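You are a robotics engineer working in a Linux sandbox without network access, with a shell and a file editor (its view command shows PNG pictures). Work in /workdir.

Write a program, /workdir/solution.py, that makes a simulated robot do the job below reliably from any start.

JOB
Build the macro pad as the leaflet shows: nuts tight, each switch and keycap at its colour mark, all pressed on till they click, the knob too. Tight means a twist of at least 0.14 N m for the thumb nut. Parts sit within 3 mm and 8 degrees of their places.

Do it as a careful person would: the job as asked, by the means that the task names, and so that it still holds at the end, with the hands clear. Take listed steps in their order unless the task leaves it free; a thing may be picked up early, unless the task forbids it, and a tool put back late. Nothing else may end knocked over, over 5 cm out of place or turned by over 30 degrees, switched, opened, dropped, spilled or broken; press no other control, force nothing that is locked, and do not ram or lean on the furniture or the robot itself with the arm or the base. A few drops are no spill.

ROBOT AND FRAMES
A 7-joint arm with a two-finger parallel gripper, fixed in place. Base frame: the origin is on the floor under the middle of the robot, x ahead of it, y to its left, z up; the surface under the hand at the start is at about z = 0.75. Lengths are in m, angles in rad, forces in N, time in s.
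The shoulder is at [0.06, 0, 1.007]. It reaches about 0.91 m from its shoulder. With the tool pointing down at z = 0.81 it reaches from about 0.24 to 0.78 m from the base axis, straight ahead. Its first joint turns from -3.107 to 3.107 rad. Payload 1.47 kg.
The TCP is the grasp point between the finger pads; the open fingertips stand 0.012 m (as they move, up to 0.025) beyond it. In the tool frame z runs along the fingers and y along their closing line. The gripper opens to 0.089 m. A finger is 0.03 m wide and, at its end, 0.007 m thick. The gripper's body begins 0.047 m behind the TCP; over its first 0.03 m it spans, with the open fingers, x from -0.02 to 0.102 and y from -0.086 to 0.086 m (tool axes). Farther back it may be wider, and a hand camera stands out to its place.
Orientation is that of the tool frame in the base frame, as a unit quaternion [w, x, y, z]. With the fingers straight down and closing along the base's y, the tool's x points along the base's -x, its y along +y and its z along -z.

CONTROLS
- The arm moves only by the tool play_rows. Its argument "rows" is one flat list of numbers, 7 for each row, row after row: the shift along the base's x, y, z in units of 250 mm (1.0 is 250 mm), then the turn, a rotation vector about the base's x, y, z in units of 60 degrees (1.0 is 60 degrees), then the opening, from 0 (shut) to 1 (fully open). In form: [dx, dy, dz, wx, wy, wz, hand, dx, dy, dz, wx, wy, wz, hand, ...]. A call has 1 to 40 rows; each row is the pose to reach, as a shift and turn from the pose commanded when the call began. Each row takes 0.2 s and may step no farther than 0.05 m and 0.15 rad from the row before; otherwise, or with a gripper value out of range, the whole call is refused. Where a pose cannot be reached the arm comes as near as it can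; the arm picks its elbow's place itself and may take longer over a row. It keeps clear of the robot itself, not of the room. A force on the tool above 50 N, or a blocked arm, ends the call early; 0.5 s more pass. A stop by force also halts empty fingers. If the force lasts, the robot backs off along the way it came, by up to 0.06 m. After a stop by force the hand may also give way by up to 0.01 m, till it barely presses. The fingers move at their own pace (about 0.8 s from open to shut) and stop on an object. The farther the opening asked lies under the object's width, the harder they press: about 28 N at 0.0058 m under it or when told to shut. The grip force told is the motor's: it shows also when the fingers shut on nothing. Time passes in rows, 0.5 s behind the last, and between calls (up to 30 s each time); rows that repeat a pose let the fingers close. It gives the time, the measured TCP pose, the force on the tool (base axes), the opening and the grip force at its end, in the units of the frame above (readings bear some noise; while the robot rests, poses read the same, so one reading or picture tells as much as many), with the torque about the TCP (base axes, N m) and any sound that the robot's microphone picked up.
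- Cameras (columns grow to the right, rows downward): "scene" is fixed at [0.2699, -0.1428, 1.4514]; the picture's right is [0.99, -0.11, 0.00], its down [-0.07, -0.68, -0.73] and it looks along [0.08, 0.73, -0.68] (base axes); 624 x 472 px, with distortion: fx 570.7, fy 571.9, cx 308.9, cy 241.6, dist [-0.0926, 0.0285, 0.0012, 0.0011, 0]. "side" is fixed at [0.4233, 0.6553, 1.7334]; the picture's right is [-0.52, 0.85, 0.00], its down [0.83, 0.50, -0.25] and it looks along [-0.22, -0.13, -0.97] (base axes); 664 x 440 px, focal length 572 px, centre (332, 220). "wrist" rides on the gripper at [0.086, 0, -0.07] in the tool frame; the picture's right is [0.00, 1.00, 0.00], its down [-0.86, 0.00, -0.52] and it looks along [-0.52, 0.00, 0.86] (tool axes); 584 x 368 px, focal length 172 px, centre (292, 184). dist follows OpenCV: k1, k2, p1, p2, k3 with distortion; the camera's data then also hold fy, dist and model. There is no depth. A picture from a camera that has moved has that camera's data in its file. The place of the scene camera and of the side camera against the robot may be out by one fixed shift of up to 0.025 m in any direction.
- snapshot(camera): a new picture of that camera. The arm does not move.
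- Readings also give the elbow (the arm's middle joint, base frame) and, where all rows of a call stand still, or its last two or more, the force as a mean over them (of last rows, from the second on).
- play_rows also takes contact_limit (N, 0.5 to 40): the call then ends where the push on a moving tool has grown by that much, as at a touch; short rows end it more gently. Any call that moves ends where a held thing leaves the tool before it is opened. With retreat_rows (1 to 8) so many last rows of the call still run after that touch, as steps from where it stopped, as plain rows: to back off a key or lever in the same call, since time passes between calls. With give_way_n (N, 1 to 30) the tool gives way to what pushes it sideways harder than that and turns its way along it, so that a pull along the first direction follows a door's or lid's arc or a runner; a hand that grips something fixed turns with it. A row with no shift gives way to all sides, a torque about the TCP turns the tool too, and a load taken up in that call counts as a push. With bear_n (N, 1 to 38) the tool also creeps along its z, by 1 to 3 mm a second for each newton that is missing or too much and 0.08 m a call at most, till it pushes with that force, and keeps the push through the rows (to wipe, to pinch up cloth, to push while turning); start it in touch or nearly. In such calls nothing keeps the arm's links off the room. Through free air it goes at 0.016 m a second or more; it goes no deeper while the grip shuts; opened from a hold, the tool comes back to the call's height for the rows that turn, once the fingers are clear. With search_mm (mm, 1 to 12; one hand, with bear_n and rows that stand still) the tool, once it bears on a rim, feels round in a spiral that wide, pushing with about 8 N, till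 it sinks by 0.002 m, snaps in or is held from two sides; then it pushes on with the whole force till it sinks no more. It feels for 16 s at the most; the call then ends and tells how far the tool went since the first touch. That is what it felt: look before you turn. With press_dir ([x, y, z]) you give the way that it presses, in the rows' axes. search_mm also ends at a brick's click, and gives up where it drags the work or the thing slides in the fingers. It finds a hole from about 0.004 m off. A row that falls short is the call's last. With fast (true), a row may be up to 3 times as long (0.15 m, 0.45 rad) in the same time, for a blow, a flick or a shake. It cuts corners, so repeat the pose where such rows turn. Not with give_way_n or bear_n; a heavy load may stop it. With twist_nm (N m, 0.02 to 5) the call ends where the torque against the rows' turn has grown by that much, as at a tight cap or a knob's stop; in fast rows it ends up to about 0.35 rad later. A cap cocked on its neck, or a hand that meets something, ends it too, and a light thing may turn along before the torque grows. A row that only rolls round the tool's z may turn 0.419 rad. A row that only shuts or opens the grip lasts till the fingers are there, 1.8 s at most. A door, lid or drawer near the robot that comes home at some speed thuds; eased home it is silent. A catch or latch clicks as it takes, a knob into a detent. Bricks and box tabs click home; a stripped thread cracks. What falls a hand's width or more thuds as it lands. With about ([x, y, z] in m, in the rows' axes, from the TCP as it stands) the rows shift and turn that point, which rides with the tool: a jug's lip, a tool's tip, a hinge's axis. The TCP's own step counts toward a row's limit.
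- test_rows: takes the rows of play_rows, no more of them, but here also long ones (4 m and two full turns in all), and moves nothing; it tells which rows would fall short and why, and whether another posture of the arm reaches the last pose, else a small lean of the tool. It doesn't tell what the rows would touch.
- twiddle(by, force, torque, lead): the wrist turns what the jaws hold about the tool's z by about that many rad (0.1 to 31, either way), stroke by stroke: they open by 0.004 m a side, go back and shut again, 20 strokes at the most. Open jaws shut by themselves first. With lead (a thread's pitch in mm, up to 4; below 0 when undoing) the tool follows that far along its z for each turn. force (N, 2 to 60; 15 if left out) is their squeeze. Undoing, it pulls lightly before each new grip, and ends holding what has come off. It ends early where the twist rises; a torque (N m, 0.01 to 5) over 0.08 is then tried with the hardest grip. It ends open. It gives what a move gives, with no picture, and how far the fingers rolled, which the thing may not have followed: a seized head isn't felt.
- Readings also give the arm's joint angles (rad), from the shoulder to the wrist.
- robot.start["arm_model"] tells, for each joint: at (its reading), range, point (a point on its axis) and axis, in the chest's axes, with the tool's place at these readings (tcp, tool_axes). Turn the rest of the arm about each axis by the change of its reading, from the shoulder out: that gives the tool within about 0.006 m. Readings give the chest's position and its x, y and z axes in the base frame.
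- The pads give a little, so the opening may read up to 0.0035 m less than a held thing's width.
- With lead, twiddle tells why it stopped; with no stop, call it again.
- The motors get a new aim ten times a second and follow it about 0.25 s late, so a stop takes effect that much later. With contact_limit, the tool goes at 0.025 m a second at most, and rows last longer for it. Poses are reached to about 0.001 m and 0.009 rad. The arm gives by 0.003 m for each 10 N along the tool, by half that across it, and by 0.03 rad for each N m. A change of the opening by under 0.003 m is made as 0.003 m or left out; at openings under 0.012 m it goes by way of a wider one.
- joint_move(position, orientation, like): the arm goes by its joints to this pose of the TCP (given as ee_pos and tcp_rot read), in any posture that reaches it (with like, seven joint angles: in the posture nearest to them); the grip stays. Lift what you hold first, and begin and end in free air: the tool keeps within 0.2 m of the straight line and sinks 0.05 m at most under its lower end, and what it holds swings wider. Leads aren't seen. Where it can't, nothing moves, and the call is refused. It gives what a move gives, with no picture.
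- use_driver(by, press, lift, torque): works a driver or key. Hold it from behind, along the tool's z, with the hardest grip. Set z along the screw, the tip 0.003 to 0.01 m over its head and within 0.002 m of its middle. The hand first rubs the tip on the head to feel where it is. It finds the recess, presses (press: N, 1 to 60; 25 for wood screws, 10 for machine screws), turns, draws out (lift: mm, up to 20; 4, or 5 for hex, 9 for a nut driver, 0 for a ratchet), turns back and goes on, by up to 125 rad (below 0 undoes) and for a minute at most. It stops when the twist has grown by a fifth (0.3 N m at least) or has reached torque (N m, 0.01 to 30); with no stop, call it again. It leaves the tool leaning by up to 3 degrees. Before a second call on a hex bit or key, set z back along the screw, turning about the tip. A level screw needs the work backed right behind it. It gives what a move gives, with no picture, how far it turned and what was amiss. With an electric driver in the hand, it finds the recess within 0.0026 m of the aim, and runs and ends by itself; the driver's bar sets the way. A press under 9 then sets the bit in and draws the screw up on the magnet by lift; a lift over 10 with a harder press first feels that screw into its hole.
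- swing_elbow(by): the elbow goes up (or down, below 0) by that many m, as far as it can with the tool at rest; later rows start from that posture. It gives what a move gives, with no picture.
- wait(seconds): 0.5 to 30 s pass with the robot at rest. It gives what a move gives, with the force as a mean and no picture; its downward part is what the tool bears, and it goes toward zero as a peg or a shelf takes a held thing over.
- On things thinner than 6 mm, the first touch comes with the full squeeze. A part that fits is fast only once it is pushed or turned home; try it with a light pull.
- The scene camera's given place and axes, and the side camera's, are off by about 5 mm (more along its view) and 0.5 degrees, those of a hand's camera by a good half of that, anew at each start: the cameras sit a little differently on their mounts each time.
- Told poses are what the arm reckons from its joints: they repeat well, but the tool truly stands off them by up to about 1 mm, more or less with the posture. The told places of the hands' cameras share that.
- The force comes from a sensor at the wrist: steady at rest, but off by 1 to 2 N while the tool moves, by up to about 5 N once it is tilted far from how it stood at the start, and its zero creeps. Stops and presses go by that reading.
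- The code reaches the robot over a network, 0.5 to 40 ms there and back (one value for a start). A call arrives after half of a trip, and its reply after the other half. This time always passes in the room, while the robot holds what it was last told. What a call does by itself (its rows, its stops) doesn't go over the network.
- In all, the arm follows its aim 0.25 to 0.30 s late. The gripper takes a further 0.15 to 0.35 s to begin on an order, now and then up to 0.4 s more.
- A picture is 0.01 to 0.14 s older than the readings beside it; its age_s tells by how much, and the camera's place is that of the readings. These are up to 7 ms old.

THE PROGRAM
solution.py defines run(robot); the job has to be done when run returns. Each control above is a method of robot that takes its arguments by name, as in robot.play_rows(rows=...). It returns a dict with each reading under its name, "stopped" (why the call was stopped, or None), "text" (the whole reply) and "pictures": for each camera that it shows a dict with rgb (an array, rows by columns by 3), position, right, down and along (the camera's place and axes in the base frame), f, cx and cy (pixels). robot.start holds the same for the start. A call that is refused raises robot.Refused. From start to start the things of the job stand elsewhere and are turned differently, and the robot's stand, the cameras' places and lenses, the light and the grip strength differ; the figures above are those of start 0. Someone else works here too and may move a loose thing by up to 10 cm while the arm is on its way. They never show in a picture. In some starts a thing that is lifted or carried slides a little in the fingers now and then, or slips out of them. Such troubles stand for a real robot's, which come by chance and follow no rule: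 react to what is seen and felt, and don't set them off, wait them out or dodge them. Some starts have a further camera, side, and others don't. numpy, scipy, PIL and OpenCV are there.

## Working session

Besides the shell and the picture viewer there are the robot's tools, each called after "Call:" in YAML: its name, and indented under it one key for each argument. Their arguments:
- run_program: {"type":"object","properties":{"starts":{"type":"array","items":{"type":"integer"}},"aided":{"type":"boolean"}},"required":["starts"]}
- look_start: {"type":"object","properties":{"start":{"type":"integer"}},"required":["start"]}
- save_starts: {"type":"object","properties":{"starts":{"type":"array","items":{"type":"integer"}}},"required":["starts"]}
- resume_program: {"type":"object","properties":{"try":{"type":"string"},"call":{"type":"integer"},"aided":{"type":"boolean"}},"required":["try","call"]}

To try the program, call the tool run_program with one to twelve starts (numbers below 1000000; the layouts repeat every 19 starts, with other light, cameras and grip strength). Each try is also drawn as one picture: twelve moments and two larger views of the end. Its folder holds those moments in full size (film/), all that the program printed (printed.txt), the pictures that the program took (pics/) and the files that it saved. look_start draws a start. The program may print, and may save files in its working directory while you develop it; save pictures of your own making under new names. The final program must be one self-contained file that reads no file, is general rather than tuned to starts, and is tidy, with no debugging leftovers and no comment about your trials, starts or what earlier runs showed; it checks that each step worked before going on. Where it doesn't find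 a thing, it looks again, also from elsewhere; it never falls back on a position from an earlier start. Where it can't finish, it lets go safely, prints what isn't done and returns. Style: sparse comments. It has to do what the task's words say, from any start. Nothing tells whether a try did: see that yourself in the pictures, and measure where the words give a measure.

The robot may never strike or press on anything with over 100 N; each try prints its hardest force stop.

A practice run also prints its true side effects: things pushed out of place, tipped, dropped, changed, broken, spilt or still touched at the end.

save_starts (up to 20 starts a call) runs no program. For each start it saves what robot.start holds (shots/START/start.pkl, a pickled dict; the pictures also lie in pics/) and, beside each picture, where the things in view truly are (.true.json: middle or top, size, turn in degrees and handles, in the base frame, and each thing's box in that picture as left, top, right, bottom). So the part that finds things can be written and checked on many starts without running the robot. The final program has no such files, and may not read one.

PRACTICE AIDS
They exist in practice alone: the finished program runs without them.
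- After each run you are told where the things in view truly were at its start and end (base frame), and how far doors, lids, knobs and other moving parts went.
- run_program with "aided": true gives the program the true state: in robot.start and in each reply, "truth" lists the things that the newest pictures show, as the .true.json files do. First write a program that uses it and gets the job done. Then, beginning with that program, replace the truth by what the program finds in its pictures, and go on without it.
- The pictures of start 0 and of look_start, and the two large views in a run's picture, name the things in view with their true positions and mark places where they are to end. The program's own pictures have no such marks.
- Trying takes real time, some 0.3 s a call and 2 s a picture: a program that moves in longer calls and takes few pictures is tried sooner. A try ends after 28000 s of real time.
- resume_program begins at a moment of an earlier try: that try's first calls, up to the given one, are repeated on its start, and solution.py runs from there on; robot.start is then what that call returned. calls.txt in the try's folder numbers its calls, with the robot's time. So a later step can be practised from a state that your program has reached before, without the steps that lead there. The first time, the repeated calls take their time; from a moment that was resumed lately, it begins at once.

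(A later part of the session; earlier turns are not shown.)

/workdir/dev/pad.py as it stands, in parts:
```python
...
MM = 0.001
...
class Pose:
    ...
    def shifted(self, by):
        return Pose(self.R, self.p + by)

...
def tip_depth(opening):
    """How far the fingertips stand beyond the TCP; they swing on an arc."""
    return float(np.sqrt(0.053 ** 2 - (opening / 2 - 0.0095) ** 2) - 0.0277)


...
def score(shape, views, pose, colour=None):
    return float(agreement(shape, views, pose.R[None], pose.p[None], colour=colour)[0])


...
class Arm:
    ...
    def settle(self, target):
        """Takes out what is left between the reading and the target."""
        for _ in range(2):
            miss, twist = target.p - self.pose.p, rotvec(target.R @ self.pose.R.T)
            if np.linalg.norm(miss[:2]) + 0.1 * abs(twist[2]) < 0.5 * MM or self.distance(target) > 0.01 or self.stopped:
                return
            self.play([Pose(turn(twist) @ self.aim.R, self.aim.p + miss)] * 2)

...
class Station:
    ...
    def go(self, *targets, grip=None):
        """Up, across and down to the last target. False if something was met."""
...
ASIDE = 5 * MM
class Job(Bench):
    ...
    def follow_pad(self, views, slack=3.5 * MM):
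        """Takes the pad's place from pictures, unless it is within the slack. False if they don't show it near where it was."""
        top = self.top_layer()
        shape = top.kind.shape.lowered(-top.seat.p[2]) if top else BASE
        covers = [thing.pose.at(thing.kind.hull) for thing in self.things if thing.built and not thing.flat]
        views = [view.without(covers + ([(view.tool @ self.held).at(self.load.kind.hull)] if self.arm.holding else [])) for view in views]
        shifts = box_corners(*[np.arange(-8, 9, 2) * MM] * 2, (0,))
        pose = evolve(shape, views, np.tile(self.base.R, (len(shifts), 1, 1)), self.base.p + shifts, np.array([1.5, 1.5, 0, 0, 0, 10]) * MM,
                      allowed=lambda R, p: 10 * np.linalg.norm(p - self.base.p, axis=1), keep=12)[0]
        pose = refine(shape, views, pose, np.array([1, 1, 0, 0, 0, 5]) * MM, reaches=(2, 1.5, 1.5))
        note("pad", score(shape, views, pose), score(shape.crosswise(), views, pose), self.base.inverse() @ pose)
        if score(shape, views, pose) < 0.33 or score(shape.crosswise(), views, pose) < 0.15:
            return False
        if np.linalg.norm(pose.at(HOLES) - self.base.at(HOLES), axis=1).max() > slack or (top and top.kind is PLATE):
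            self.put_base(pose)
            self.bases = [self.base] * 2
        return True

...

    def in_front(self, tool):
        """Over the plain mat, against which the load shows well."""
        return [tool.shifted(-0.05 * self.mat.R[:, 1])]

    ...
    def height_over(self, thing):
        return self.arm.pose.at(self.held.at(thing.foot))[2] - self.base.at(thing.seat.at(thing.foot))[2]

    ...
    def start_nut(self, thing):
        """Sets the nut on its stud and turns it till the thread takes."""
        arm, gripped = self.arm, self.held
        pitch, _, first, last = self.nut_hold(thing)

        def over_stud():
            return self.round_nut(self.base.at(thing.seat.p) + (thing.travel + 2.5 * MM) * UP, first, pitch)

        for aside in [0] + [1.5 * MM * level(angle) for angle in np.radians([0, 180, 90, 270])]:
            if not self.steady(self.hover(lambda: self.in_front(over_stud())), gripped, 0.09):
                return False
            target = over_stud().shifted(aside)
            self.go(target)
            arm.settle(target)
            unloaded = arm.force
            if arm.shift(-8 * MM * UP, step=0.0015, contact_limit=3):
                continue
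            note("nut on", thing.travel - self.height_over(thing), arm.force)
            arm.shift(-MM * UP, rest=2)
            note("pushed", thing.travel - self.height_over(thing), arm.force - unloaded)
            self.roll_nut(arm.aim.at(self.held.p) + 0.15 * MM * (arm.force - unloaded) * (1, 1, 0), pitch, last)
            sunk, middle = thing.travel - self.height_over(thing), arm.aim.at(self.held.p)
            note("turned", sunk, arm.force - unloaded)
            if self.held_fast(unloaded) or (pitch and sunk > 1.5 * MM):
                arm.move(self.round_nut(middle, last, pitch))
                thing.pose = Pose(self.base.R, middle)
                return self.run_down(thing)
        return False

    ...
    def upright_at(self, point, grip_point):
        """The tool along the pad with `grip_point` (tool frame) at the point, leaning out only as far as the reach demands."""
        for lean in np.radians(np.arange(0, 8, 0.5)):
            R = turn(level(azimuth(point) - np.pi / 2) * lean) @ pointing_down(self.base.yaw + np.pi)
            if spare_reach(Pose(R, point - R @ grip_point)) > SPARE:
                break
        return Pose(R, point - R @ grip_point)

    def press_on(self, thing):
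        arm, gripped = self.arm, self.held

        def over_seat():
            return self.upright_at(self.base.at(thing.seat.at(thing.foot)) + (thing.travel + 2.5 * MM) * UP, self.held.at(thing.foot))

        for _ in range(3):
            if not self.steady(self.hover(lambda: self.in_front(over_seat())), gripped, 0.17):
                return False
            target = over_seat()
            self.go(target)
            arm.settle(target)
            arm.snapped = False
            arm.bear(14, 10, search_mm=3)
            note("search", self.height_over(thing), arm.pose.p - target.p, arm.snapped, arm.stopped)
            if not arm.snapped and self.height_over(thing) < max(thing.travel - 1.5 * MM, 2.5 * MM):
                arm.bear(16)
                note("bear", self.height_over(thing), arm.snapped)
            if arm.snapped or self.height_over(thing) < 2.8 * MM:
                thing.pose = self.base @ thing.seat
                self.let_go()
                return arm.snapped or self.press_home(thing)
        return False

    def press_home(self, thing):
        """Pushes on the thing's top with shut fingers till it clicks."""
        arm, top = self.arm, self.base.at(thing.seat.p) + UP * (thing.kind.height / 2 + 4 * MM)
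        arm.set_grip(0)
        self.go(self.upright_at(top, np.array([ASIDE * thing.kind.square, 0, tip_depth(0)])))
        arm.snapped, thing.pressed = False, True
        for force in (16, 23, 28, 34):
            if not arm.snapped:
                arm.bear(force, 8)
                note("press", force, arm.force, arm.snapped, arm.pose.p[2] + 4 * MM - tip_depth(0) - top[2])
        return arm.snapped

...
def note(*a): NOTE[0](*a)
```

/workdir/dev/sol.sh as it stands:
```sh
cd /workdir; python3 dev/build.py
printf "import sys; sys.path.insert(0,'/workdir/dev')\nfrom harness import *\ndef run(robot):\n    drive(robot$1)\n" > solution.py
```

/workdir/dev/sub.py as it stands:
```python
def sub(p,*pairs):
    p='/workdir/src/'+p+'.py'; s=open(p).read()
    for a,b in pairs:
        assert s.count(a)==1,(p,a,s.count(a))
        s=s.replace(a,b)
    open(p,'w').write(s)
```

```bash
cd /workdir; cat src/f_arm.py src/g_eyes.py
```

```text
# ---------------------------------------------------------------- arm

SHOULDER = np.array([0.06, 0.0, 1.007])
ARM_LENGTH, WRIST_DROP, WRIST_OFFSET = 0.6488, 0.247, 0.0756
SPARE = 5 * MM
FULL_OPEN = 0.089
MAX_ROLL = np.radians(155)


def azimuth(p):
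    return heading(p - SHOULDER)


def tool_yaw(R):
    return heading(swing(R[:, 2], -UP) @ R[:, 0])


def wrist_roll(pose):
    return wrap(tool_yaw(pose.R) - azimuth(pose.p))


def spare_reach(pose):
    z = pose.R[:, 2]
    to_wrist = pose.p - WRIST_DROP * z - SHOULDER
    sideways = np.linalg.norm(to_wrist - z * (to_wrist @ z))
    return ARM_LENGTH - float(np.hypot(to_wrist @ z, sideways - WRIST_OFFSET))


def reachable(pose):
    return SPARE < spare_reach(pose) < 0.5 and abs(wrist_roll(pose)) < MAX_ROLL


def within_reach(pose, spare=SPARE / 2):
    """The pose, drawn toward the robot as far as the reach demands."""
    while spare_reach(pose) < spare:
        pose = pose.shifted(-MM * level(azimuth(pose.p)))
    return pose


def between(a, b, step, turn_step=0.13):
    """Poses from a to b; the wrist rolls the way that keeps it off its stop."""
    roll = wrist_roll(b) - wrist_roll(a) + wrap(azimuth(b.p) - azimuth(a.p))
    first, last = (rotvec(pointing_down(tool_yaw(pose.R)).T @ pose.R) for pose in (a, b))
    n = int(max(1, np.ceil(np.linalg.norm(b.p - a.p) / step), np.ceil((abs(roll) + np.linalg.norm(last - first)) / turn_step)))
    return [Pose(pointing_down(tool_yaw(a.R) + t * roll) @ turn((1 - t) * first + t * last), (1 - t) * a.p + t * b.p)
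            for t in np.arange(1, n + 1) / n]


class Slipped(Exception):
    pass


class Arm:
    """Moves to absolute poses. `aim` is the commanded pose, `pose` the measured one, `holding` the width of the load."""

    def __init__(self, robot):
        self.robot, self.snapped, self.holding = robot, False, 0
        self.read(robot.start)
        self.aim, self.grip = self.pose, self.opening

    def read(self, reply):
        w, x, y, z = reply["tcp_rot"]
        self.pose = Pose(Rotation.from_quat([x, y, z, w]).as_matrix(), reply["ee_pos"])
        self.opening, self.squeeze = reply["opening"], reply["gripper_force"]
        self.force, self.torque = np.array(reply["contact_force"]), np.array(reply["torque"])
        self.stopped, self.joints = reply["stopped"] or "", reply["joint angles"]
        self.snapped |= any(line.startswith("heard") and ("snap" in line or "click" in line) for line in reply["text"].splitlines())
        if self.holding and ("left the tool" in self.stopped or self.opening < 0.55 * self.grip + 0.45 * self.holding):
            self.aim, self.holding = self.pose, 0
            raise Slipped

    def play(self, poses, grip=None, **options):
        """Runs the poses as rows. False if the call was stopped."""
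        self.grip = self.grip if grip is None else grip
        hand = float(np.clip(self.grip / FULL_OPEN, 0, 1))
        while poses:
            turns = [rotvec(pose.R @ self.aim.R.T) for pose in poses[:40]]
            n = next((i for i, w in enumerate(turns) if i and np.linalg.norm(w) > 2.7), len(turns))
            rows = [[*(pose.p - self.aim.p) / 0.25, *w / (np.pi / 3), hand] for pose, w in zip(poses[:n], turns)]
            self.read(self.robot.play_rows(rows=[float(v) for row in rows for v in row], **options))
            if self.stopped:
                nearest = min([self.aim] + poses[:n], key=lambda pose: self.distance(pose))
                way = unit(poses[n - 1].p - self.aim.p)
                self.aim = nearest.shifted(way * (way @ (self.pose.p - nearest.p)))
                if self.distance(self.aim) > 0.003:
                    self.aim = self.pose
                return False
            self.aim, poses = poses[n - 1], poses[n:]
        if "bear_n" in options or "give_way_n" in options or self.distance(self.aim) > 0.006:
            self.aim = self.pose
        return True

    def distance(self, pose):
        return np.linalg.norm(pose.p - self.pose.p) + 0.1 * np.linalg.norm(rotvec(pose.R @ self.pose.R.T))

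    def move(self, *targets, step=0.005, grip=None, rest=0, **options):
        poses = [self.aim]
        for target in targets:
            poses += between(poses[-1], target, step)
        poses = [within_reach(pose) for pose in poses[1:]]
        return self.play(poses + poses[-1:] * rest, grip, **options)

    def shift(self, by, **options):
        return self.move(self.aim.shifted(by), **options)

    def fly(self, *targets, step=0.03, grip=None, rest=1):
        """A move through free air, after which the aim is drawn toward the reading."""
        done = self.move(*targets, step=step, grip=grip, rest=rest)
        slip = rotvec(self.pose.R @ self.aim.R.T)
        self.aim = Pose(turn(0.3 * slip) @ self.aim.R, self.aim.p + 0.3 * (self.pose.p - self.aim.p))
        return done

    def settle(self, target):
        """Takes out what is left between the reading and the target."""
        for _ in range(2):
            miss, twist = target.p - self.pose.p, rotvec(target.R @ self.pose.R.T)
            if np.linalg.norm(miss[:2]) + 0.1 * abs(twist[2]) < 0.5 * MM or self.distance(target) > 0.01 or self.stopped:
                return
            self.play([Pose(turn(twist) @ self.aim.R, self.aim.p + miss)] * 2)

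    def set_grip(self, width):
        self.holding = 0
        self.play([self.aim], width)

    def bear(self, force, rows=6, **options):
        self.play([self.aim] * rows, bear_n=force, **options)

    def unwind(self, pose):
        """Goes to the pose in the plain elbow-up posture."""
        like = [azimuth(pose.p), 0.3, 0.0, 1.8, 0.0, 1.1, -wrist_roll(pose)]
        x, y, z, w = Rotation.from_matrix(pose.R).as_quat()
        with suppress(self.robot.Refused):
            self.read(self.robot.joint_move(position=pose.p.tolist(), orientation=[float(v) for v in (w, x, y, z)], like=[float(v) for v in like]))
            self.aim = self.pose
        self.fly(pose)


# ---------------------------------------------------------------- looking round

DESK_HEIGHT = 0.75
TRAVEL = 0.048


class Stuck(Exception):
    pass


class Station:
    """The arm and its camera at the mat. `load` is the thing in the fingers and `held` its pose in the tool frame."""

    def __init__(self, robot):
        self.robot, self.arm = robot, Arm(robot)
        self.mount, self.gain = Pose(np.eye(3), np.zeros(3)), np.ones(3)
        self.mat = self.load = self.held = None

    def adopt(self, view, masked=True):
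        view.camera, view.rgb, view.cache = view.told @ self.mount, (view.raw * self.gain).astype(np.float32), {}
        view.free[2:-2, 2:-2] = 1
        if masked:
            view.hide_gripper()
        return view

    def look(self, masked=True):
        return self.adopt(View(self.robot.snapshot(camera="wrist")["pictures"]["wrist"], self.arm.opening), masked)

    def spread(self, opening):
        return self.arm.grip if self.arm.holding else opening

    def lowest_points(self):
        points = hand_points(0.02, 0.02)
        return np.r_[points, self.held.at(self.load.kind.hull)] if self.arm.holding else points

    def aloft(self, tool):
        """The pose, raised till the hand and its load pass over everything on the mat."""
        return tool.shifted(UP * max(0, self.mat.p[2] + TRAVEL - tool.at(self.lowest_points())[:, 2].min()))

    def rise(self):
        top = self.aloft(self.arm.aim)
        if top.p[2] > self.arm.aim.p[2] + 2 * MM:
            self.arm.fly(top, step=0.012, rest=0)

    def straighten(self):
        """Near the robot the upper arm twists away by itself, which later runs the first joint onto its stop."""
        arm = self.arm
        if abs(arm.joints[2]) > 1.0:
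            x, y, _ = self.mat.local(arm.aim.p)
            clear = within_reach(Pose(arm.aim.R, self.mat.at((x, min(y, -0.02), 0.18))), 0.03)
            note("twisted", np.array(arm.joints))
            arm.fly(clear)
            arm.unwind(clear)
            note("untwisted", np.array(arm.joints))

    def go(self, *targets, grip=None):
        """Up, across and down to the last target. False if something was met."""
        self.rise()
        self.straighten()
        tops = [self.aloft(target) for target in targets]
        if not self.arm.fly(*tops, grip=grip):
            note("fly stopped", self.arm.stopped)
            return False
        return tops[-1].p[2] < targets[-1].p[2] + MM or self.arm.move(targets[-1], contact_limit=5, rest=1)

    def over(self, point, yaw, height=0.0, pitch=0.0):
        """The tool pose that puts the camera straight over a point."""
        R = pointing_down(yaw, pitch)
        return self.aloft(Pose(R, (*(point - R @ CAMERA_IN_TOOL.p)[:2], self.mat.p[2] + height)))

    def sweep(self, height=0.135, y=-0.02):
        """Pictures of the whole mat, going out with the camera one way and coming back with it the other way."""
        views = []
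        for yaw, stops in ((np.pi, (0.2, 0.06, -0.08, -0.22, -0.36)), (0, (-0.2, -0.06, 0.08, 0.22, 0.36))):
            for x in stops:
                self.go(self.over(self.mat.at((x, y, 0)), self.mat.yaw + yaw, height), grip=self.spread(FULL_OPEN))
                views.append(self.look())
        return views

    def inspect(self, point, variant=0):
        """Two close pictures of a place. The hand leans out toward a far one."""
        out, views = azimuth(point), []
        aside, beyond = ((0.027, 0.02), (0.035, -0.01), (0.02, 0.035), (0.04, 0.01))[variant % 4]
        for side in (1, -1) if wrist_roll(self.arm.aim) > 0 else (-1, 1):
            for roll, pitch in ((0.9, 0), (0.6, 0.25), (0.45, 0.5)):
                eye = point + aside * side * level(out + np.pi / 2) + (beyond - 0.1 * pitch) * level(out)
                tool = self.over(eye, out + side * roll, pitch=pitch)
                if spare_reach(tool) > 0:
                    break
            while not clear_of_backdrop(self.mat, tool):
                tool = tool.shifted(0.01 * (UP - self.mat.R[:, 1]))
            self.go(tool, grip=self.spread(0.05))
            views.append(self.look())
        return views

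    def get_bearings(self):
        """Finds the mat, and the camera's true mount and colour cast. Returns pictures of the mat."""
        arm, start = self.arm, self.robot.start["pictures"]
        views = [View(start["scene"]), self.adopt(View(start["wrist"], arm.opening))]
        self.mat, merit = find_mat(views, DESK_HEIGHT + MAT_SIZE[2])
        note("mat", merit, self.mat)
        arm.unwind(within_reach(self.over(self.mat.at((0.1, -0.02, 0)), self.mat.yaw + np.pi, 0.24)))
        views = self.sweep()
        fingers = []
        for opening in (FULL_OPEN, 0.04):
            arm.fly(self.over(self.mat.at((0.22, -0.03, 0)), self.mat.yaw, 0.09), grip=opening, rest=4)
            fingers.append(self.look(masked=False))
        self.mount = calibrate(views, fingers, self.mat.shifted(-3 * MM * UP))
        patch = plane_grid(self.mat, (-0.05, 0.3), (-0.1, 0.04), 4 * MM)
        self.gain = 100 / np.median(np.concatenate([rgb[seen] for rgb, seen in (view.from_above(patch) for view in views)]), 0)
        views = [self.adopt(view) for view in views]
        self.mat = fit_mat(views, self.mat)
        note("mat", self.mat, score(MAT_OUTLINE, views, self.mat), self.mount)
        return views
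```

```bash
cd /workdir; cat src/h_bench.py src/f_grasp.py
```

```text
# ---------------------------------------------------------------- finding, taking and setting down

class Thing:
    """A part of the kit. Its foot is to end at (x, y, z) mm on the base, after sliding down by `travel`."""

    def __init__(self, kind, x, y, z, travel):
        self.kind, self.flat, self.travel = kind, isinstance(kind, Layer), travel * MM
        self.foot = np.zeros(3) if self.flat else -UP * kind.height / 2
        self.seat = Pose(np.eye(3), np.array([x, y, z]) * MM - self.foot)
        self.pose, self.built, self.pressed, self.failed, self.tries = None, False, False, [], 0


class Bench(Station):
    def __init__(self, robot, things):
        super().__init__(robot)
        self.things, self.base, self.parts_area = things, None, None

    def others(self, thing):
        return [other for other in self.things if other is not thing and other.pose is not None]

    def relief(self, thing, margin=0.0, layers=True):
        known = [solid for other in self.others(thing) if layers or other.built or not other.flat for solid in solids_of(other.kind, other.pose)]
        return Relief(self.mat, known + solids(BASE_BLOCKS, self.base), margin)

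    def survey(self):
        views = self.get_bearings()
        for attempt in range(3):
            for thing in self.things:
                if thing.flat:
                    merit, pose = find_layer(thing.kind, views, self.mat)
                    thing.pose = pose if merit > 0.3 else None
                    note(thing.kind.name, merit, pose)
            layers = [thing.pose for thing in self.others(None)]
            merit, self.base = find_base(views, self.mat, layers)
            note("base", merit, self.base)
            if merit > 0.3:
                break
            views = self.sweep(0.1, 0.02 * attempt)
        else:
            raise Stuck("the base isn't found")
        small = [thing for thing in self.things if not thing.flat]
        found = find_parts(views, Relief(self.mat), [thing.kind for thing in small], lambda p: any(on_layer(pose, p) for pose in layers + [self.base]))
        for kind, pose in found:
            next(thing for thing in small if thing.kind is kind and thing.pose is None).pose = pose
        xs = [self.mat.local(pose.p)[0] for _, pose in found] or [0.0, 0.2]
        self.parts_area = max(min(xs), 0.03 - MAT_SIZE[0] / 2) + 0.02, min(max(xs), MAT_SIZE[0] / 2 - 0.035)
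        note("missing", [thing.kind.name for thing in self.things if thing.pose is None])

    def occupied(self, thing, point):
        return any(np.linalg.norm(point - other.pose.p) < 7 * MM for other in self.others(thing)
                   if not other.flat and (other.built or other.kind is thing.kind))

    def confirm(self, thing, views, guess):
        """Takes the thing's pose from close pictures, if they show it near the guess."""
        kind = thing.kind
        if thing.flat:
            pose = either_way(kind, views, fit_layer(kind, views, guess))
            merit = min(score(kind.shape, views, pose), score(kind.details, views, pose) + 0.15)
            note("confirm", kind.name, merit, pose)
            if merit < 0.4:
                return False
            pose = pose.shifted(UP * max(0, -Relief(self.mat).gap(pose.at(kind.hull))))
            sunk = -self.relief(thing).gap(pose.at(kind.hull))
            pose = pose.shifted(UP * sunk * (0 < sunk < 2 * MM and np.linalg.norm(pose.p - self.base.p) > 0.03))
        else:
            relief = self.relief(thing)
            merit, pose = fit_part(kind, views, guess.p, relief)
            note("confirm", kind.name, merit, pose)
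            if merit < 0.45 or self.occupied(thing, pose.p):
                return False
            for twin in self.things:
                if twin.kind is not kind and kind.square and twin.kind.colour == kind.colour and not twin.built:
                    rival, where = fit_part(twin.kind, views, pose.p, self.relief(twin) if twin.pose is None else Relief(self.mat))
                    if rival > merit:
                        note("twin", rival)
                        thing.pose, twin.pose = twin.pose, where
                        return False
            if not kind.square and pose.tilt < 0.3 and np.linalg.norm((self.base @ thing.seat).local(pose.p)[:2]) < 3 * MM:
                pose = refine(kind.shape, views, Pose(self.base.R, pose.p), FREE * (1, 1, 1, 0, 0, 0), reaches=(2, 1.5))
                thing.pose = pose
                return True
            leaning = refine(kind.shape, views, pose, FREE * (1, 1, 1, 0.5, 0.5, kind.square), reaches=(1.5, 1.5))
            if leaning.tilt > UPRIGHT and score(kind.shape, views, leaning, kind.colour) > merit + (0.15 if relief.even(pose.p) or kind is KNOB else 0.03):
                pose = leaning
            sink = pose.at(thing.foot)[2] - relief(pose.p)
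            if pose.tilt < UPRIGHT and sink < 4 * MM and relief(pose.p) < self.mat.p[2] + MM:
                pose = refine(kind.shape, views, pose.shifted(-sink * UP), FLAT * (1, 1, 1, 1, 1, kind.square), reaches=(2, 1.5))
        thing.pose = pose
        return True

    def search(self, thing, views, refuted):
        def taken(point):
            return self.occupied(thing, point) or any(np.linalg.norm(point - other) < 7 * MM for other in refuted)

        if not thing.flat:
            return next((pose for _, pose in find_parts(views, self.relief(thing), [thing.kind], taken)), None)
        merit, pose = max((find_layer(thing.kind, views, self.mat, height) for height in (5 * MM, 22 * MM)), key=lambda result: result[0])
        return pose if merit > 0.25 and not taken(pose.p) else None

    def locate(self, thing):
        """Looks where the thing was last, then round that place, then over the whole desk."""
        views, refuted = [], []
        if thing.pose is not None:
            views = self.inspect(thing.pose.p, thing.tries)
            if self.confirm(thing, views, thing.pose):
                return
        for sweep in (None, (0.135, -0.02), (0.1, 0.07), (0.1, -0.1)):
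            views = self.sweep(*sweep) if sweep else views
            for _ in range(2 if views else 0):
                guess = self.search(thing, views, refuted)
                note("search", thing.kind.name, guess)
                if guess is None:
                    break
                if self.confirm(thing, self.inspect(guess.p, thing.tries), guess):
                    return
                refuted.append(guess.p)
        raise Stuck(f"the {thing.kind.name} isn't found")

    def let_go(self, room=6 * MM):
        """Opens a little and draws the fingers back along their length."""
        arm = self.arm
        arm.set_grip(arm.opening + room)
        arm.shift(-0.02 * arm.aim.R[:, 2], step=0.007)
        self.rise()

    def take(self, thing, wanted):
        """Grips the thing. Returns the grasp, or None where it missed."""
        arm, kind = self.arm, thing.kind
        grasps = layer_grasps(kind, thing.pose, bool(thing.failed)) if thing.flat else part_grasps(kind, thing.pose, wanted)
        grasp = best_grasp(grasps, self.relief(thing, 1.2 * MM), self.relief(thing, 3.5 * MM), thing.failed)
        if grasp is None:
            note("no grasp")
            return None
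        note("grasp", grasp.ready, grasp.cost, grasp.hold(grasp.tool), grasp.width, grasp.opening, thing.pose.inverse() @ grasp.tool)
        if not self.go(grasp.tool.shifted(-0.026 * grasp.tool.R[:, 2]), grip=grasp.opening):
            thing.failed.append(grasp.tool)
            return None
        view, grasp.unloaded = self.look(), arm.force
        pose = refine(kind.shape, [view], thing.pose, np.array([2 * MM, 2 * MM, 0, 0, 0, 0.02 * (kind not in (NUT, KNOB))]))
        note("hover", score(kind.shape, [view], pose, kind.colour), thing.pose.inverse() @ pose)
        if score(kind.shape, [view], pose, kind.colour) < 0.15:
            return None
        tool, thing.pose = pose @ thing.pose.inverse() @ grasp.tool, pose
        tips = fingertips(grasp.opening, grasp.opening)
        dip = tip_depth(grasp.width) - tip_depth(grasp.opening)
        gap = self.relief(thing, -1.5 * MM).gap(tool.at(tips))
        if gap < dip + 1.6 * MM:
            # a thin hold: take the height from a touch on the support
            if not arm.move(tool.shifted(UP * 3 * MM), tool.shifted(-UP * (gap + 2.5 * MM)), step=0.003, rest=1, contact_limit=3):
                note("touched", arm.pose.p - tool.p, gap)
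                if abs(arm.pose.p[2] + gap - tool.p[2]) < 3 * MM:
                    thing.pose = pose = pose.shifted(UP * (arm.pose.p[2] + gap - tool.p[2]))
                    tool = Pose(tool.R, (*tool.p[:2], arm.pose.p[2] + gap))
                    arm.shift(UP * (gap - 1.3 * MM * thing.flat))
        else:
            arm.move(tool, rest=1, contact_limit=4)
        short = (tool.p - arm.pose.p) @ tool.R[:, 2]
        if short < 2 * MM or grasp.hold(grasp.tool.shifted(-short * tool.R[:, 2])) > 0.25:
            # the fingertips dip as they close, so round a wide thing they close no farther than a full squeeze needs
            arm.set_grip(grasp.width - 9 * MM if grasp.width > 0.03 else 0)
            note("gripped", arm.opening, arm.squeeze, arm.force, short)
            if abs(arm.opening - grasp.width) < (3 if grasp.ready else 5) * MM:
                self.load, self.held, arm.holding = thing, arm.pose.inverse() @ pose, arm.opening
                self.held = self.held.shifted(EY * ((tool.inverse() @ pose).p[1] - self.held.p[1]))
                if not thing.flat:
                    self.held.R = squared(kind, self.held.R)
                return grasp
            arm.set_grip(grasp.opening)
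        note("missed", short)
        thing.failed.append(tool)
        arm.shift(-0.02 * tool.R[:, 2])
        return None

    def measure_load(self, view):
        """Takes the load's pose in the fingers from a picture. False if it isn't seen near where it was."""
        kind, tool = self.load.kind, self.arm.pose
        guess = tool @ self.held
        if self.load.flat:
            pose = fit_layer(kind, [view], guess, 0.8)
        else:
            sight, fits = unit(guess.p - view.camera.p), []

            def unlikely(R, p):
                return 15 * np.linalg.norm(p - guess.p, axis=1) + 25 * abs((p - guess.p) @ sight)

            for rock, doubt in ((0, 0), (0.15, 0.12)):
                spread = np.array([2 * MM, 0, 1.5 * MM, 0, rock, 0])
                pose = evolve(kind.shape, [view], guess.R[None], guess.p[None], spread, kind.colour, unlikely, tool.R, keep=12, brood=16)[0]
                pose = refine(kind.shape, [view], pose, spread / 5 + (0, 0.3 * MM, 0, 0, 0, 0), tool.R, (1.5, 1.5))
                fits.append((score(kind.shape, [view], pose, kind.colour) - doubt - unlikely(None, pose.p[None])[0], pose))
            pose = max(fits, key=lambda fit: fit[0])[1]
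        merit = score(kind.shape, [view], pose, kind.colour)
        note("in hand", merit, Pose(tool.R.T @ pose.R @ guess.R.T @ tool.R, (pose.p - guess.p) @ tool.R))
        if merit > 0.3:
            self.held = tool.inverse() @ pose
        return merit > 0.3

    def places_for_part(self, thing):
        """Tool poses that stand the load on a free patch of the mat, or tip it toward standing."""
        top = self.held.R[:, 2]
        pitch = wrap(np.arctan2(top[0], -top[2]) - 0.8) + 0.8
        tips = pitch > -TOPPLED and abs(top[1]) < 0.8
        spots = plane_grid(self.mat, self.parts_area, (-0.09, 0.1), 0.01).reshape(-1, 3)
        crowd = sum(self.relief(thing, margin)(spots) > self.mat.p[2] + MM for margin in (0.014, 0.02, 0.026, 0.034))
        for spot, near in zip(spots[crowd < 4], crowd[crowd < 4]):
            for roll in np.arange(-3, 4) * 0.6:
                R = pointing_down(azimuth(spot) + roll, np.clip(pitch, -0.25, 1.1) if tips else 0)
                turned = abs(roll) if tips else 5 * abs(wrap(heading(R @ top) - azimuth(spot)))
                cost = np.linalg.norm(spot - self.arm.aim.p) + 0.15 * near + 0.02 * turned + 0.1 * (np.linalg.norm(spot - SHOULDER) > 0.7)
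                yield cost, Pose(R, spot - R @ self.held.p)

    def places_for_layer(self, thing):
        """Tool poses that lay the load level where an upright hand reaches it, on the mat or aslant on other layers."""
        small, whole, now = self.relief(thing, 0.014, layers=False), self.relief(thing), self.arm.aim @ self.held
        for spot in plane_grid(self.mat, (-0.36, 0.3), (-0.1, 0.101), 0.0125).reshape(-1, 3):
            for yaw in self.mat.yaw + wrap(now.yaw - self.mat.yaw, np.pi) * np.array([1, 0.5, 0]):
                pose = Pose.flat(*spot, now.yaw + wrap(yaw - now.yaw, np.pi))
                points = pose.at(thing.kind.hull)
                if small(points).max() < spot[2] + MM and spare_reach(Pose(pointing_down(0), spot + 0.03 * UP)) > 0.01:
                    under = whole(points)
                    flush = any(abs(wrap(other.pose.yaw - yaw, np.pi)) < 0.15 and abs(other.pose.local(spot)[1]) < 0.01
                                for other in self.others(thing) if other.flat)
                    cost = np.linalg.norm(spot - now.p) + 30 * (under.max() - under.mean()) + flush + (self.mat.local(points)[:, 1].min() < -0.14)
                    yield cost, pose @ self.held.inverse()

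    def set_down(self):
        arm, thing = self.arm, self.load
        self.rise()
        self.measure_load(self.look())
        relief, points = self.relief(thing, 2 * MM), self.held.at(thing.kind.hull)
        hand = hand_points(arm.opening + 6 * MM, arm.opening)
        for _, tool in sorted((self.places_for_layer if thing.flat else self.places_for_part)(thing), key=lambda place: place[0]):
            gaps = relief.gap(tool.at(points)), relief.gap(tool.at(hand))
            tool = tool.shifted(-min(gaps) * UP)
            if gaps[0] < gaps[1] + 8 * MM and reachable(tool) and clear_of_backdrop(self.mat, tool):
                note("set down", tool)
                if self.go(tool.shifted(0.012 * UP)):
                    arm.move(tool.shifted(-6 * MM * UP), step=0.003, contact_limit=2.5)
                break
        else:
            arm.shift(-UP * (relief.gap(arm.aim.at(np.r_[points, hand])) + 6 * MM), step=0.003, contact_limit=2.5)
        thing.pose = arm.pose @ self.held
        self.let_go(9 * MM)


# ---------------------------------------------------------------- choosing a grasp

UPRIGHT, TOPPLED = np.radians(4.5), np.radians(38)
# how far the finger's back stands from its pad, at which height over the tip
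FINGER_STEPS = np.array([(10, 7.3), (12.3, 7.3), (15, 14.8), (18, 22), (21, 22), (24, 37), (2, 7), (2, 15), (2, 24), (2, 37)]) * MM
BODY = box_corners((-0.02, 0.04, 0.102), np.linspace(-0.086, 0.086, 7), (-0.047,))


def fingertips(opening, width):
    """The fingers' ends, over their way from `opening` to `width`."""
    ys = np.linspace(width / 2 + 0.5 * MM, opening / 2 + FINGER_THICK, 4)
    return box_corners(np.linspace(-1, 1, 9) * FINGER_HALF, np.r_[-ys, ys], (tip_depth(width),))


def hand_points(opening, width):
    steps = [box_corners(np.linspace(-1, 1, 9) * FINGER_HALF, (-opening / 2 - out, opening / 2 + out), (tip_depth(opening) - up,))
             for out, up in FINGER_STEPS]
    return np.concatenate([fingertips(opening, width), *steps, BODY])


def clear_of_backdrop(mat, tool):
    """The leaflet and other things stand behind the mat."""
    body = mat.local(tool.at(BODY))
    return bool((body[:, 1] < MAT_SIZE[1] / 2 + 0.07 + 0.7 * body[:, 2]).all())


class Grasp:
    """The fingers close on `faces` (two point sets) round `middle`, which lies `offset` along the tool's x.
    The fingertips reach `depth` under the middle, measured along `up`. With `ready` it is fit for building in."""

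    def __init__(self, R, middle, faces, up, depth, offset, ready, cost):
        self.faces, self.ready, self.cost = faces, ready, cost + 8 * (not ready)
        self.width = float(np.ptp(np.concatenate(faces) @ R[:, 1]))
        lean = up @ R
        past = (depth - lean[0] * offset - abs(lean[0]) * FINGER_HALF - abs(lean[1]) * self.width / 2) / -lean[2]
        self.tool = Pose(R, middle - R @ (offset, 0, tip_depth(self.width) - past))
        self.opening, self.unloaded = self.width + 10 * MM, None

    def hold(self, tool):
        """How well the pads cover both faces, from 0 to 1."""
        return min(self.cover(tip_depth(self.width) - p[:, 2], abs(p[:, 0]) < FINGER_HALF) for p in map(tool.local, self.faces))

    def cover(self, depths, between_pads):
        return float(np.mean(ramp(depths, 0, 3 * MM) * between_pads))

    def fit_among(self, tight, roomy):
        """Draws the hand back till it is clear of the things round it, and returns the whole cost."""
        options = []
        for room, cost in ((10 * MM, 0), (6 * MM, 0.7)):
            tool, hand = self.tool, hand_points(self.width + room, self.width)
            for _ in range(3):
                tool = tool.shifted(tool.R[:, 2] * min(0, tight.gap(tool.at(hand)) - 0.3 * MM) / -tool.R[2, 2])
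            hold = self.hold(tool)
            if hold > 0.2 and tight.gap(tool.at(hand)) > 0 and reachable(tool) and clear_of_backdrop(tight.mat, tool):
                cost += 6 * max(0, 0.7 - hold) + 8 * (hold < 0.3) + 1.5 * (roomy.gap(tool.at(hand)) < -MM)
                cost += ramp(spare_reach(tool), 0.03, 0) + ramp(abs(wrist_roll(tool)), 1.8, MAX_ROLL)
                options.append((self.cost + cost, tool, self.width + room))
        cost, self.tool, self.opening = min(options, key=lambda option: option[0], default=(np.inf, self.tool, self.opening))
        return cost


class EdgeGrasp(Grasp):
    """The faces are a layer's top edges. Level fingertips ride over a thin edge; their corners catch it."""

    def cover(self, depths, between_pads):
        depths = depths[between_pads]
        cornered = np.ptp(depths) > 6 * MM and depths.max() > 0.6 * MM
        return max(float(ramp(depths, 2.5 * MM, 5 * MM).mean()), 0.35 * cornered)


def squared(kind, R):
    """A part's turn in the tool frame, once the pads have set it straight."""
    sides = R.T if kind.square else [R[:, 2], unit(EY - R[:, 2] * R[1, 2])]
    side = max(sides, key=lambda side: abs(side[1]))
    return swing(side * np.sign(side[1]), EY) @ R


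def part_grasps(kind, pose, wanted):
    """Grasps of a small part. `wanted` is the pitch and offset with which it can be built in."""
    points, axis, upright = pose.at(kind.shape.points), pose.R[:, 2], pose.tilt < UPRIGHT
    normals = [n for n in pose.R.T if abs(n[2]) < 0.72] if kind.square else [level(a + heading(axis)) for a in np.radians(range(0, 180, 15))]
    for normal in normals:
        across = level(heading(normal))
        along = points @ across
        faces = [points[along < along.min() + 1.2 * MM], points[along > along.max() - 1.2 * MM]]
        middle = pose.p + across * ((along.min() + along.max()) / 2 - pose.p @ across)
        slant = abs(normal[2]) if kind.square else min(abs(across @ axis), np.linalg.norm(np.cross(across, axis)))
        depth = kind.height / 2 - kind.floor if upright else pose.p[2] - points[:, 2].min() - 0.5 * MM
        for yaw in heading(across) + np.array([0.5, -0.5]) * np.pi:
            rights = pose.tilt > 2.4 or level(yaw) @ level(heading(axis)) > 0.7
            for pitch, offset in {wanted, *((p, o * MM) for p in (0, 0.15, 0.3, 0.5) for o in (0, -8, 8))}:
                cost = 2 * pitch + 8 * slant + 3 * (pose.tilt > TOPPLED and not (rights and offset < 0)) + 30 * abs(offset)
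                yield Grasp(pointing_down(yaw, pitch), middle, faces, UP, depth, offset, upright and (pitch, offset) == wanted, cost)


def layer_grasps(layer, pose, missed):
    """After a miss the fingertips' corners are preferred, as something unseen may lie under the layer."""
    aslant = abs(pose.R[2, 1])
    for y, width in layer.strips:
        for x in np.array([0, 15, -15, 30, -30, 45, -45, 65, -65]) * MM:
            faces = [pose.at(box_corners(x + np.linspace(-30, 30, 61) * MM, (y + s * width / 2,), (layer.thickness,))) for s in (-1, 1)]
            for yaw in (0, np.pi):
                for pitch in np.radians([0, 8, 16, 24, 32]):
                    cost = 40 * abs(x) + 3 * pitch + 1.5 * (width < WIDTH) + 4 * (missed and pitch < 0.2)
                    middle = pose.at((x, y, 0))
                    yield EdgeGrasp(pose.R @ pointing_down(yaw, pitch), middle, faces, pose.R[:, 2], 3.5 * MM, 0, abs(x) < 0.05, cost)
                    if aslant > 0.1:
                        yield EdgeGrasp(pointing_down(pose.yaw + yaw, pitch), middle, faces, UP, 3.5 * MM + aslant * width / 2, 0, False, cost + 2)
    if layer is BOARD:
        shaft = pose.at(box_corners((SHAFT * MM,), (0,), np.linspace(9, 18, 10) * MM))
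        for yaw in np.radians(range(0, 360, 15)):
            faces = [shaft + s * 3 * MM * level(pose.yaw + yaw + np.pi / 2) for s in (-1, 1)]
            for pitch in np.radians([0, 15, 25, 35, 45]):
                cost = 2 * pitch + 2 * abs(np.cos(yaw))
                yield Grasp(pointing_down(pose.yaw + yaw, pitch), shaft[5], faces, UP, 8 * MM, -12 * MM * np.sin(pitch), False, cost)


def best_grasp(grasps, tight, roomy, failed):
    best, lowest = None, np.inf
    for grasp in sorted(grasps, key=lambda grasp: grasp.cost):
        if grasp.cost > lowest:
            break
        cost = grasp.fit_among(tight, roomy)
        cost += 4 * sum(np.linalg.norm(tool.p - grasp.tool.p) < 0.02 and abs(tool.R[:, 1] @ grasp.tool.R[:, 1]) > 0.9 for tool in failed)
        if cost < lowest:
            best, lowest = grasp, cost
    return best
```

```bash
cd /workdir; cat dev/sub.py; python3 - <<'E'
import sys; sys.path.insert(0,'dev')
from sub import sub
sub('i_job',
("if score(shape, views, pose) < 0.33 or","if score(shape, views, pose) < 0.22 or"),
('''    def in_front(self, tool):''','''    def arrive(self, target):
        """False if the hand doesn't get over the target."""
        self.go(target)
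        self.arm.settle(target)
        return np.linalg.norm((self.arm.pose.p - target.p)[:2]) < 4 * MM

    def in_front(self, tool):'''),
('''            target = over_stud().shifted(aside)
            self.go(target)
            arm.settle(target)
            unloaded''','''            if not self.arrive(over_stud().shifted(aside)):
                continue
            unloaded'''),
('''            target = over_seat()
            self.go(target)
            arm.settle(target)
            arm.snapped = False
''','''            if not self.arrive(over_seat()):
                continue
            arm.snapped = False
'''),
('''note("search", self.height_over(thing), arm.pose.p - target.p, arm.snapped, arm.stopped)''','''note("search", self.height_over(thing), arm.pose.p - over_seat().p, arm.snapped, arm.stopped)'''),
('''        self.go(self.upright_at(top, np.array([ASIDE * thing.kind.square, 0, tip_depth(0)])))
''','''        if not self.arrive(self.upright_at(top, np.array([ASIDE * thing.kind.square, 0, tip_depth(0)]))):
            return False
'''),
)
E
bash dev/sol.sh; cat solution.py; sed -n 1,80p dev/harness.py
```

```text
def sub(p,*pairs):
    p='/workdir/src/'+p+'.py'; s=open(p).read()
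    for a,b in pairs:
        assert s.count(a)==1,(p,a,s.count(a))
        s=s.replace(a,b)
    open(p,'w').write(s)
import sys; sys.path.insert(0,'/workdir/dev')
from harness import *
def run(robot):
    drive(robot)
import sys,pickle,os,time; sys.path.insert(0,'/workdir/dev')
import pad
from pad import *
from rec import Rec
np.set_printoptions(precision=2,suppress=True,linewidth=170)
def mm(a): return np.round(np.asarray(a)*1000,1)
def vec(a): return '['+' '.join(f'{v:g}' for v in a)+']'
def show(p): return vec(mm(p.p))+f'y{np.degrees(p.yaw):.1f}'+'t'+vec(np.degrees(rotvec(swing(UP*np.sign(p.R[2,2]+1e-9),p.R[:,2])))[:2].round(1))+('v' if p.R[2,2]<0 else '')
def fmt(a):
    if isinstance(a,Pose): return show(a)
    if isinstance(a,np.ndarray): return vec(mm(a))+'mm' if abs(a).max()<0.05 else vec(a.round(1))
    if isinstance(a,(float,np.floating)): return f'{a*1000:.1f}m' if abs(a)<0.1 else f'{a:.2f}'
    return str(a)[:70]
KINDS={k.name:k for k in [BOARD,SPACER,PLATE,NUT,KNOB,*KEYCAPS.values(),*SWITCHES.values()]}
class P(pickle.Pickler):
    def persistent_id(s,o): return o.name if isinstance(o,(Kind,Layer)) else ('robot' if isinstance(o,Rec) else None)
def checkpoint(job,name): P(open(f'ck_{name}.pkl','wb')).dump((job,job.robot.n))
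def restore(path,robot=None):
    class U(pickle.Unpickler):
        def persistent_load(s,i): return robot if i=='robot' else KINDS[i]
    return U(open(path,'rb')).load()
def begin(robot):
    sys.stdout=open('out.txt','w',buffering=1); r=Rec(robot)
    pad.NOTE[0]=lambda *a:print(f'{r.n}/{r.pics}',*map(fmt,a)); return r
def drive(robot,resume=None,until=99,hook=None):
    robot=begin(robot); t0=time.time()
    old=Job.attempt
    def attempt(job,thing):
        checkpoint(job,robot.n); print('--',thing.kind.name,'call',robot.n,f'{time.time()-t0:.0f}s'); return old(job,thing)
    Job.attempt=attempt
    try:
        if resume: job,robot.n=restore('/workdir/runs/'+resume,robot)
        else: job=Job(robot)
        for t in job.things: t.__dict__.setdefault("tries",0)
        if hook: hook(job)
        try:
            if not resume: job.survey(); job.measure_base()
            for t in job.things[:until]:
                if not t.built: job.build_in(t)
            print('ALL DONE')
        except (Stuck,robot.Refused) as e: print('STUCK',e)
        job.withdraw(); print('end',robot.n,f'{time.time()-t0:.0f}s')
    finally: Job.attempt=old; robot.save()
```

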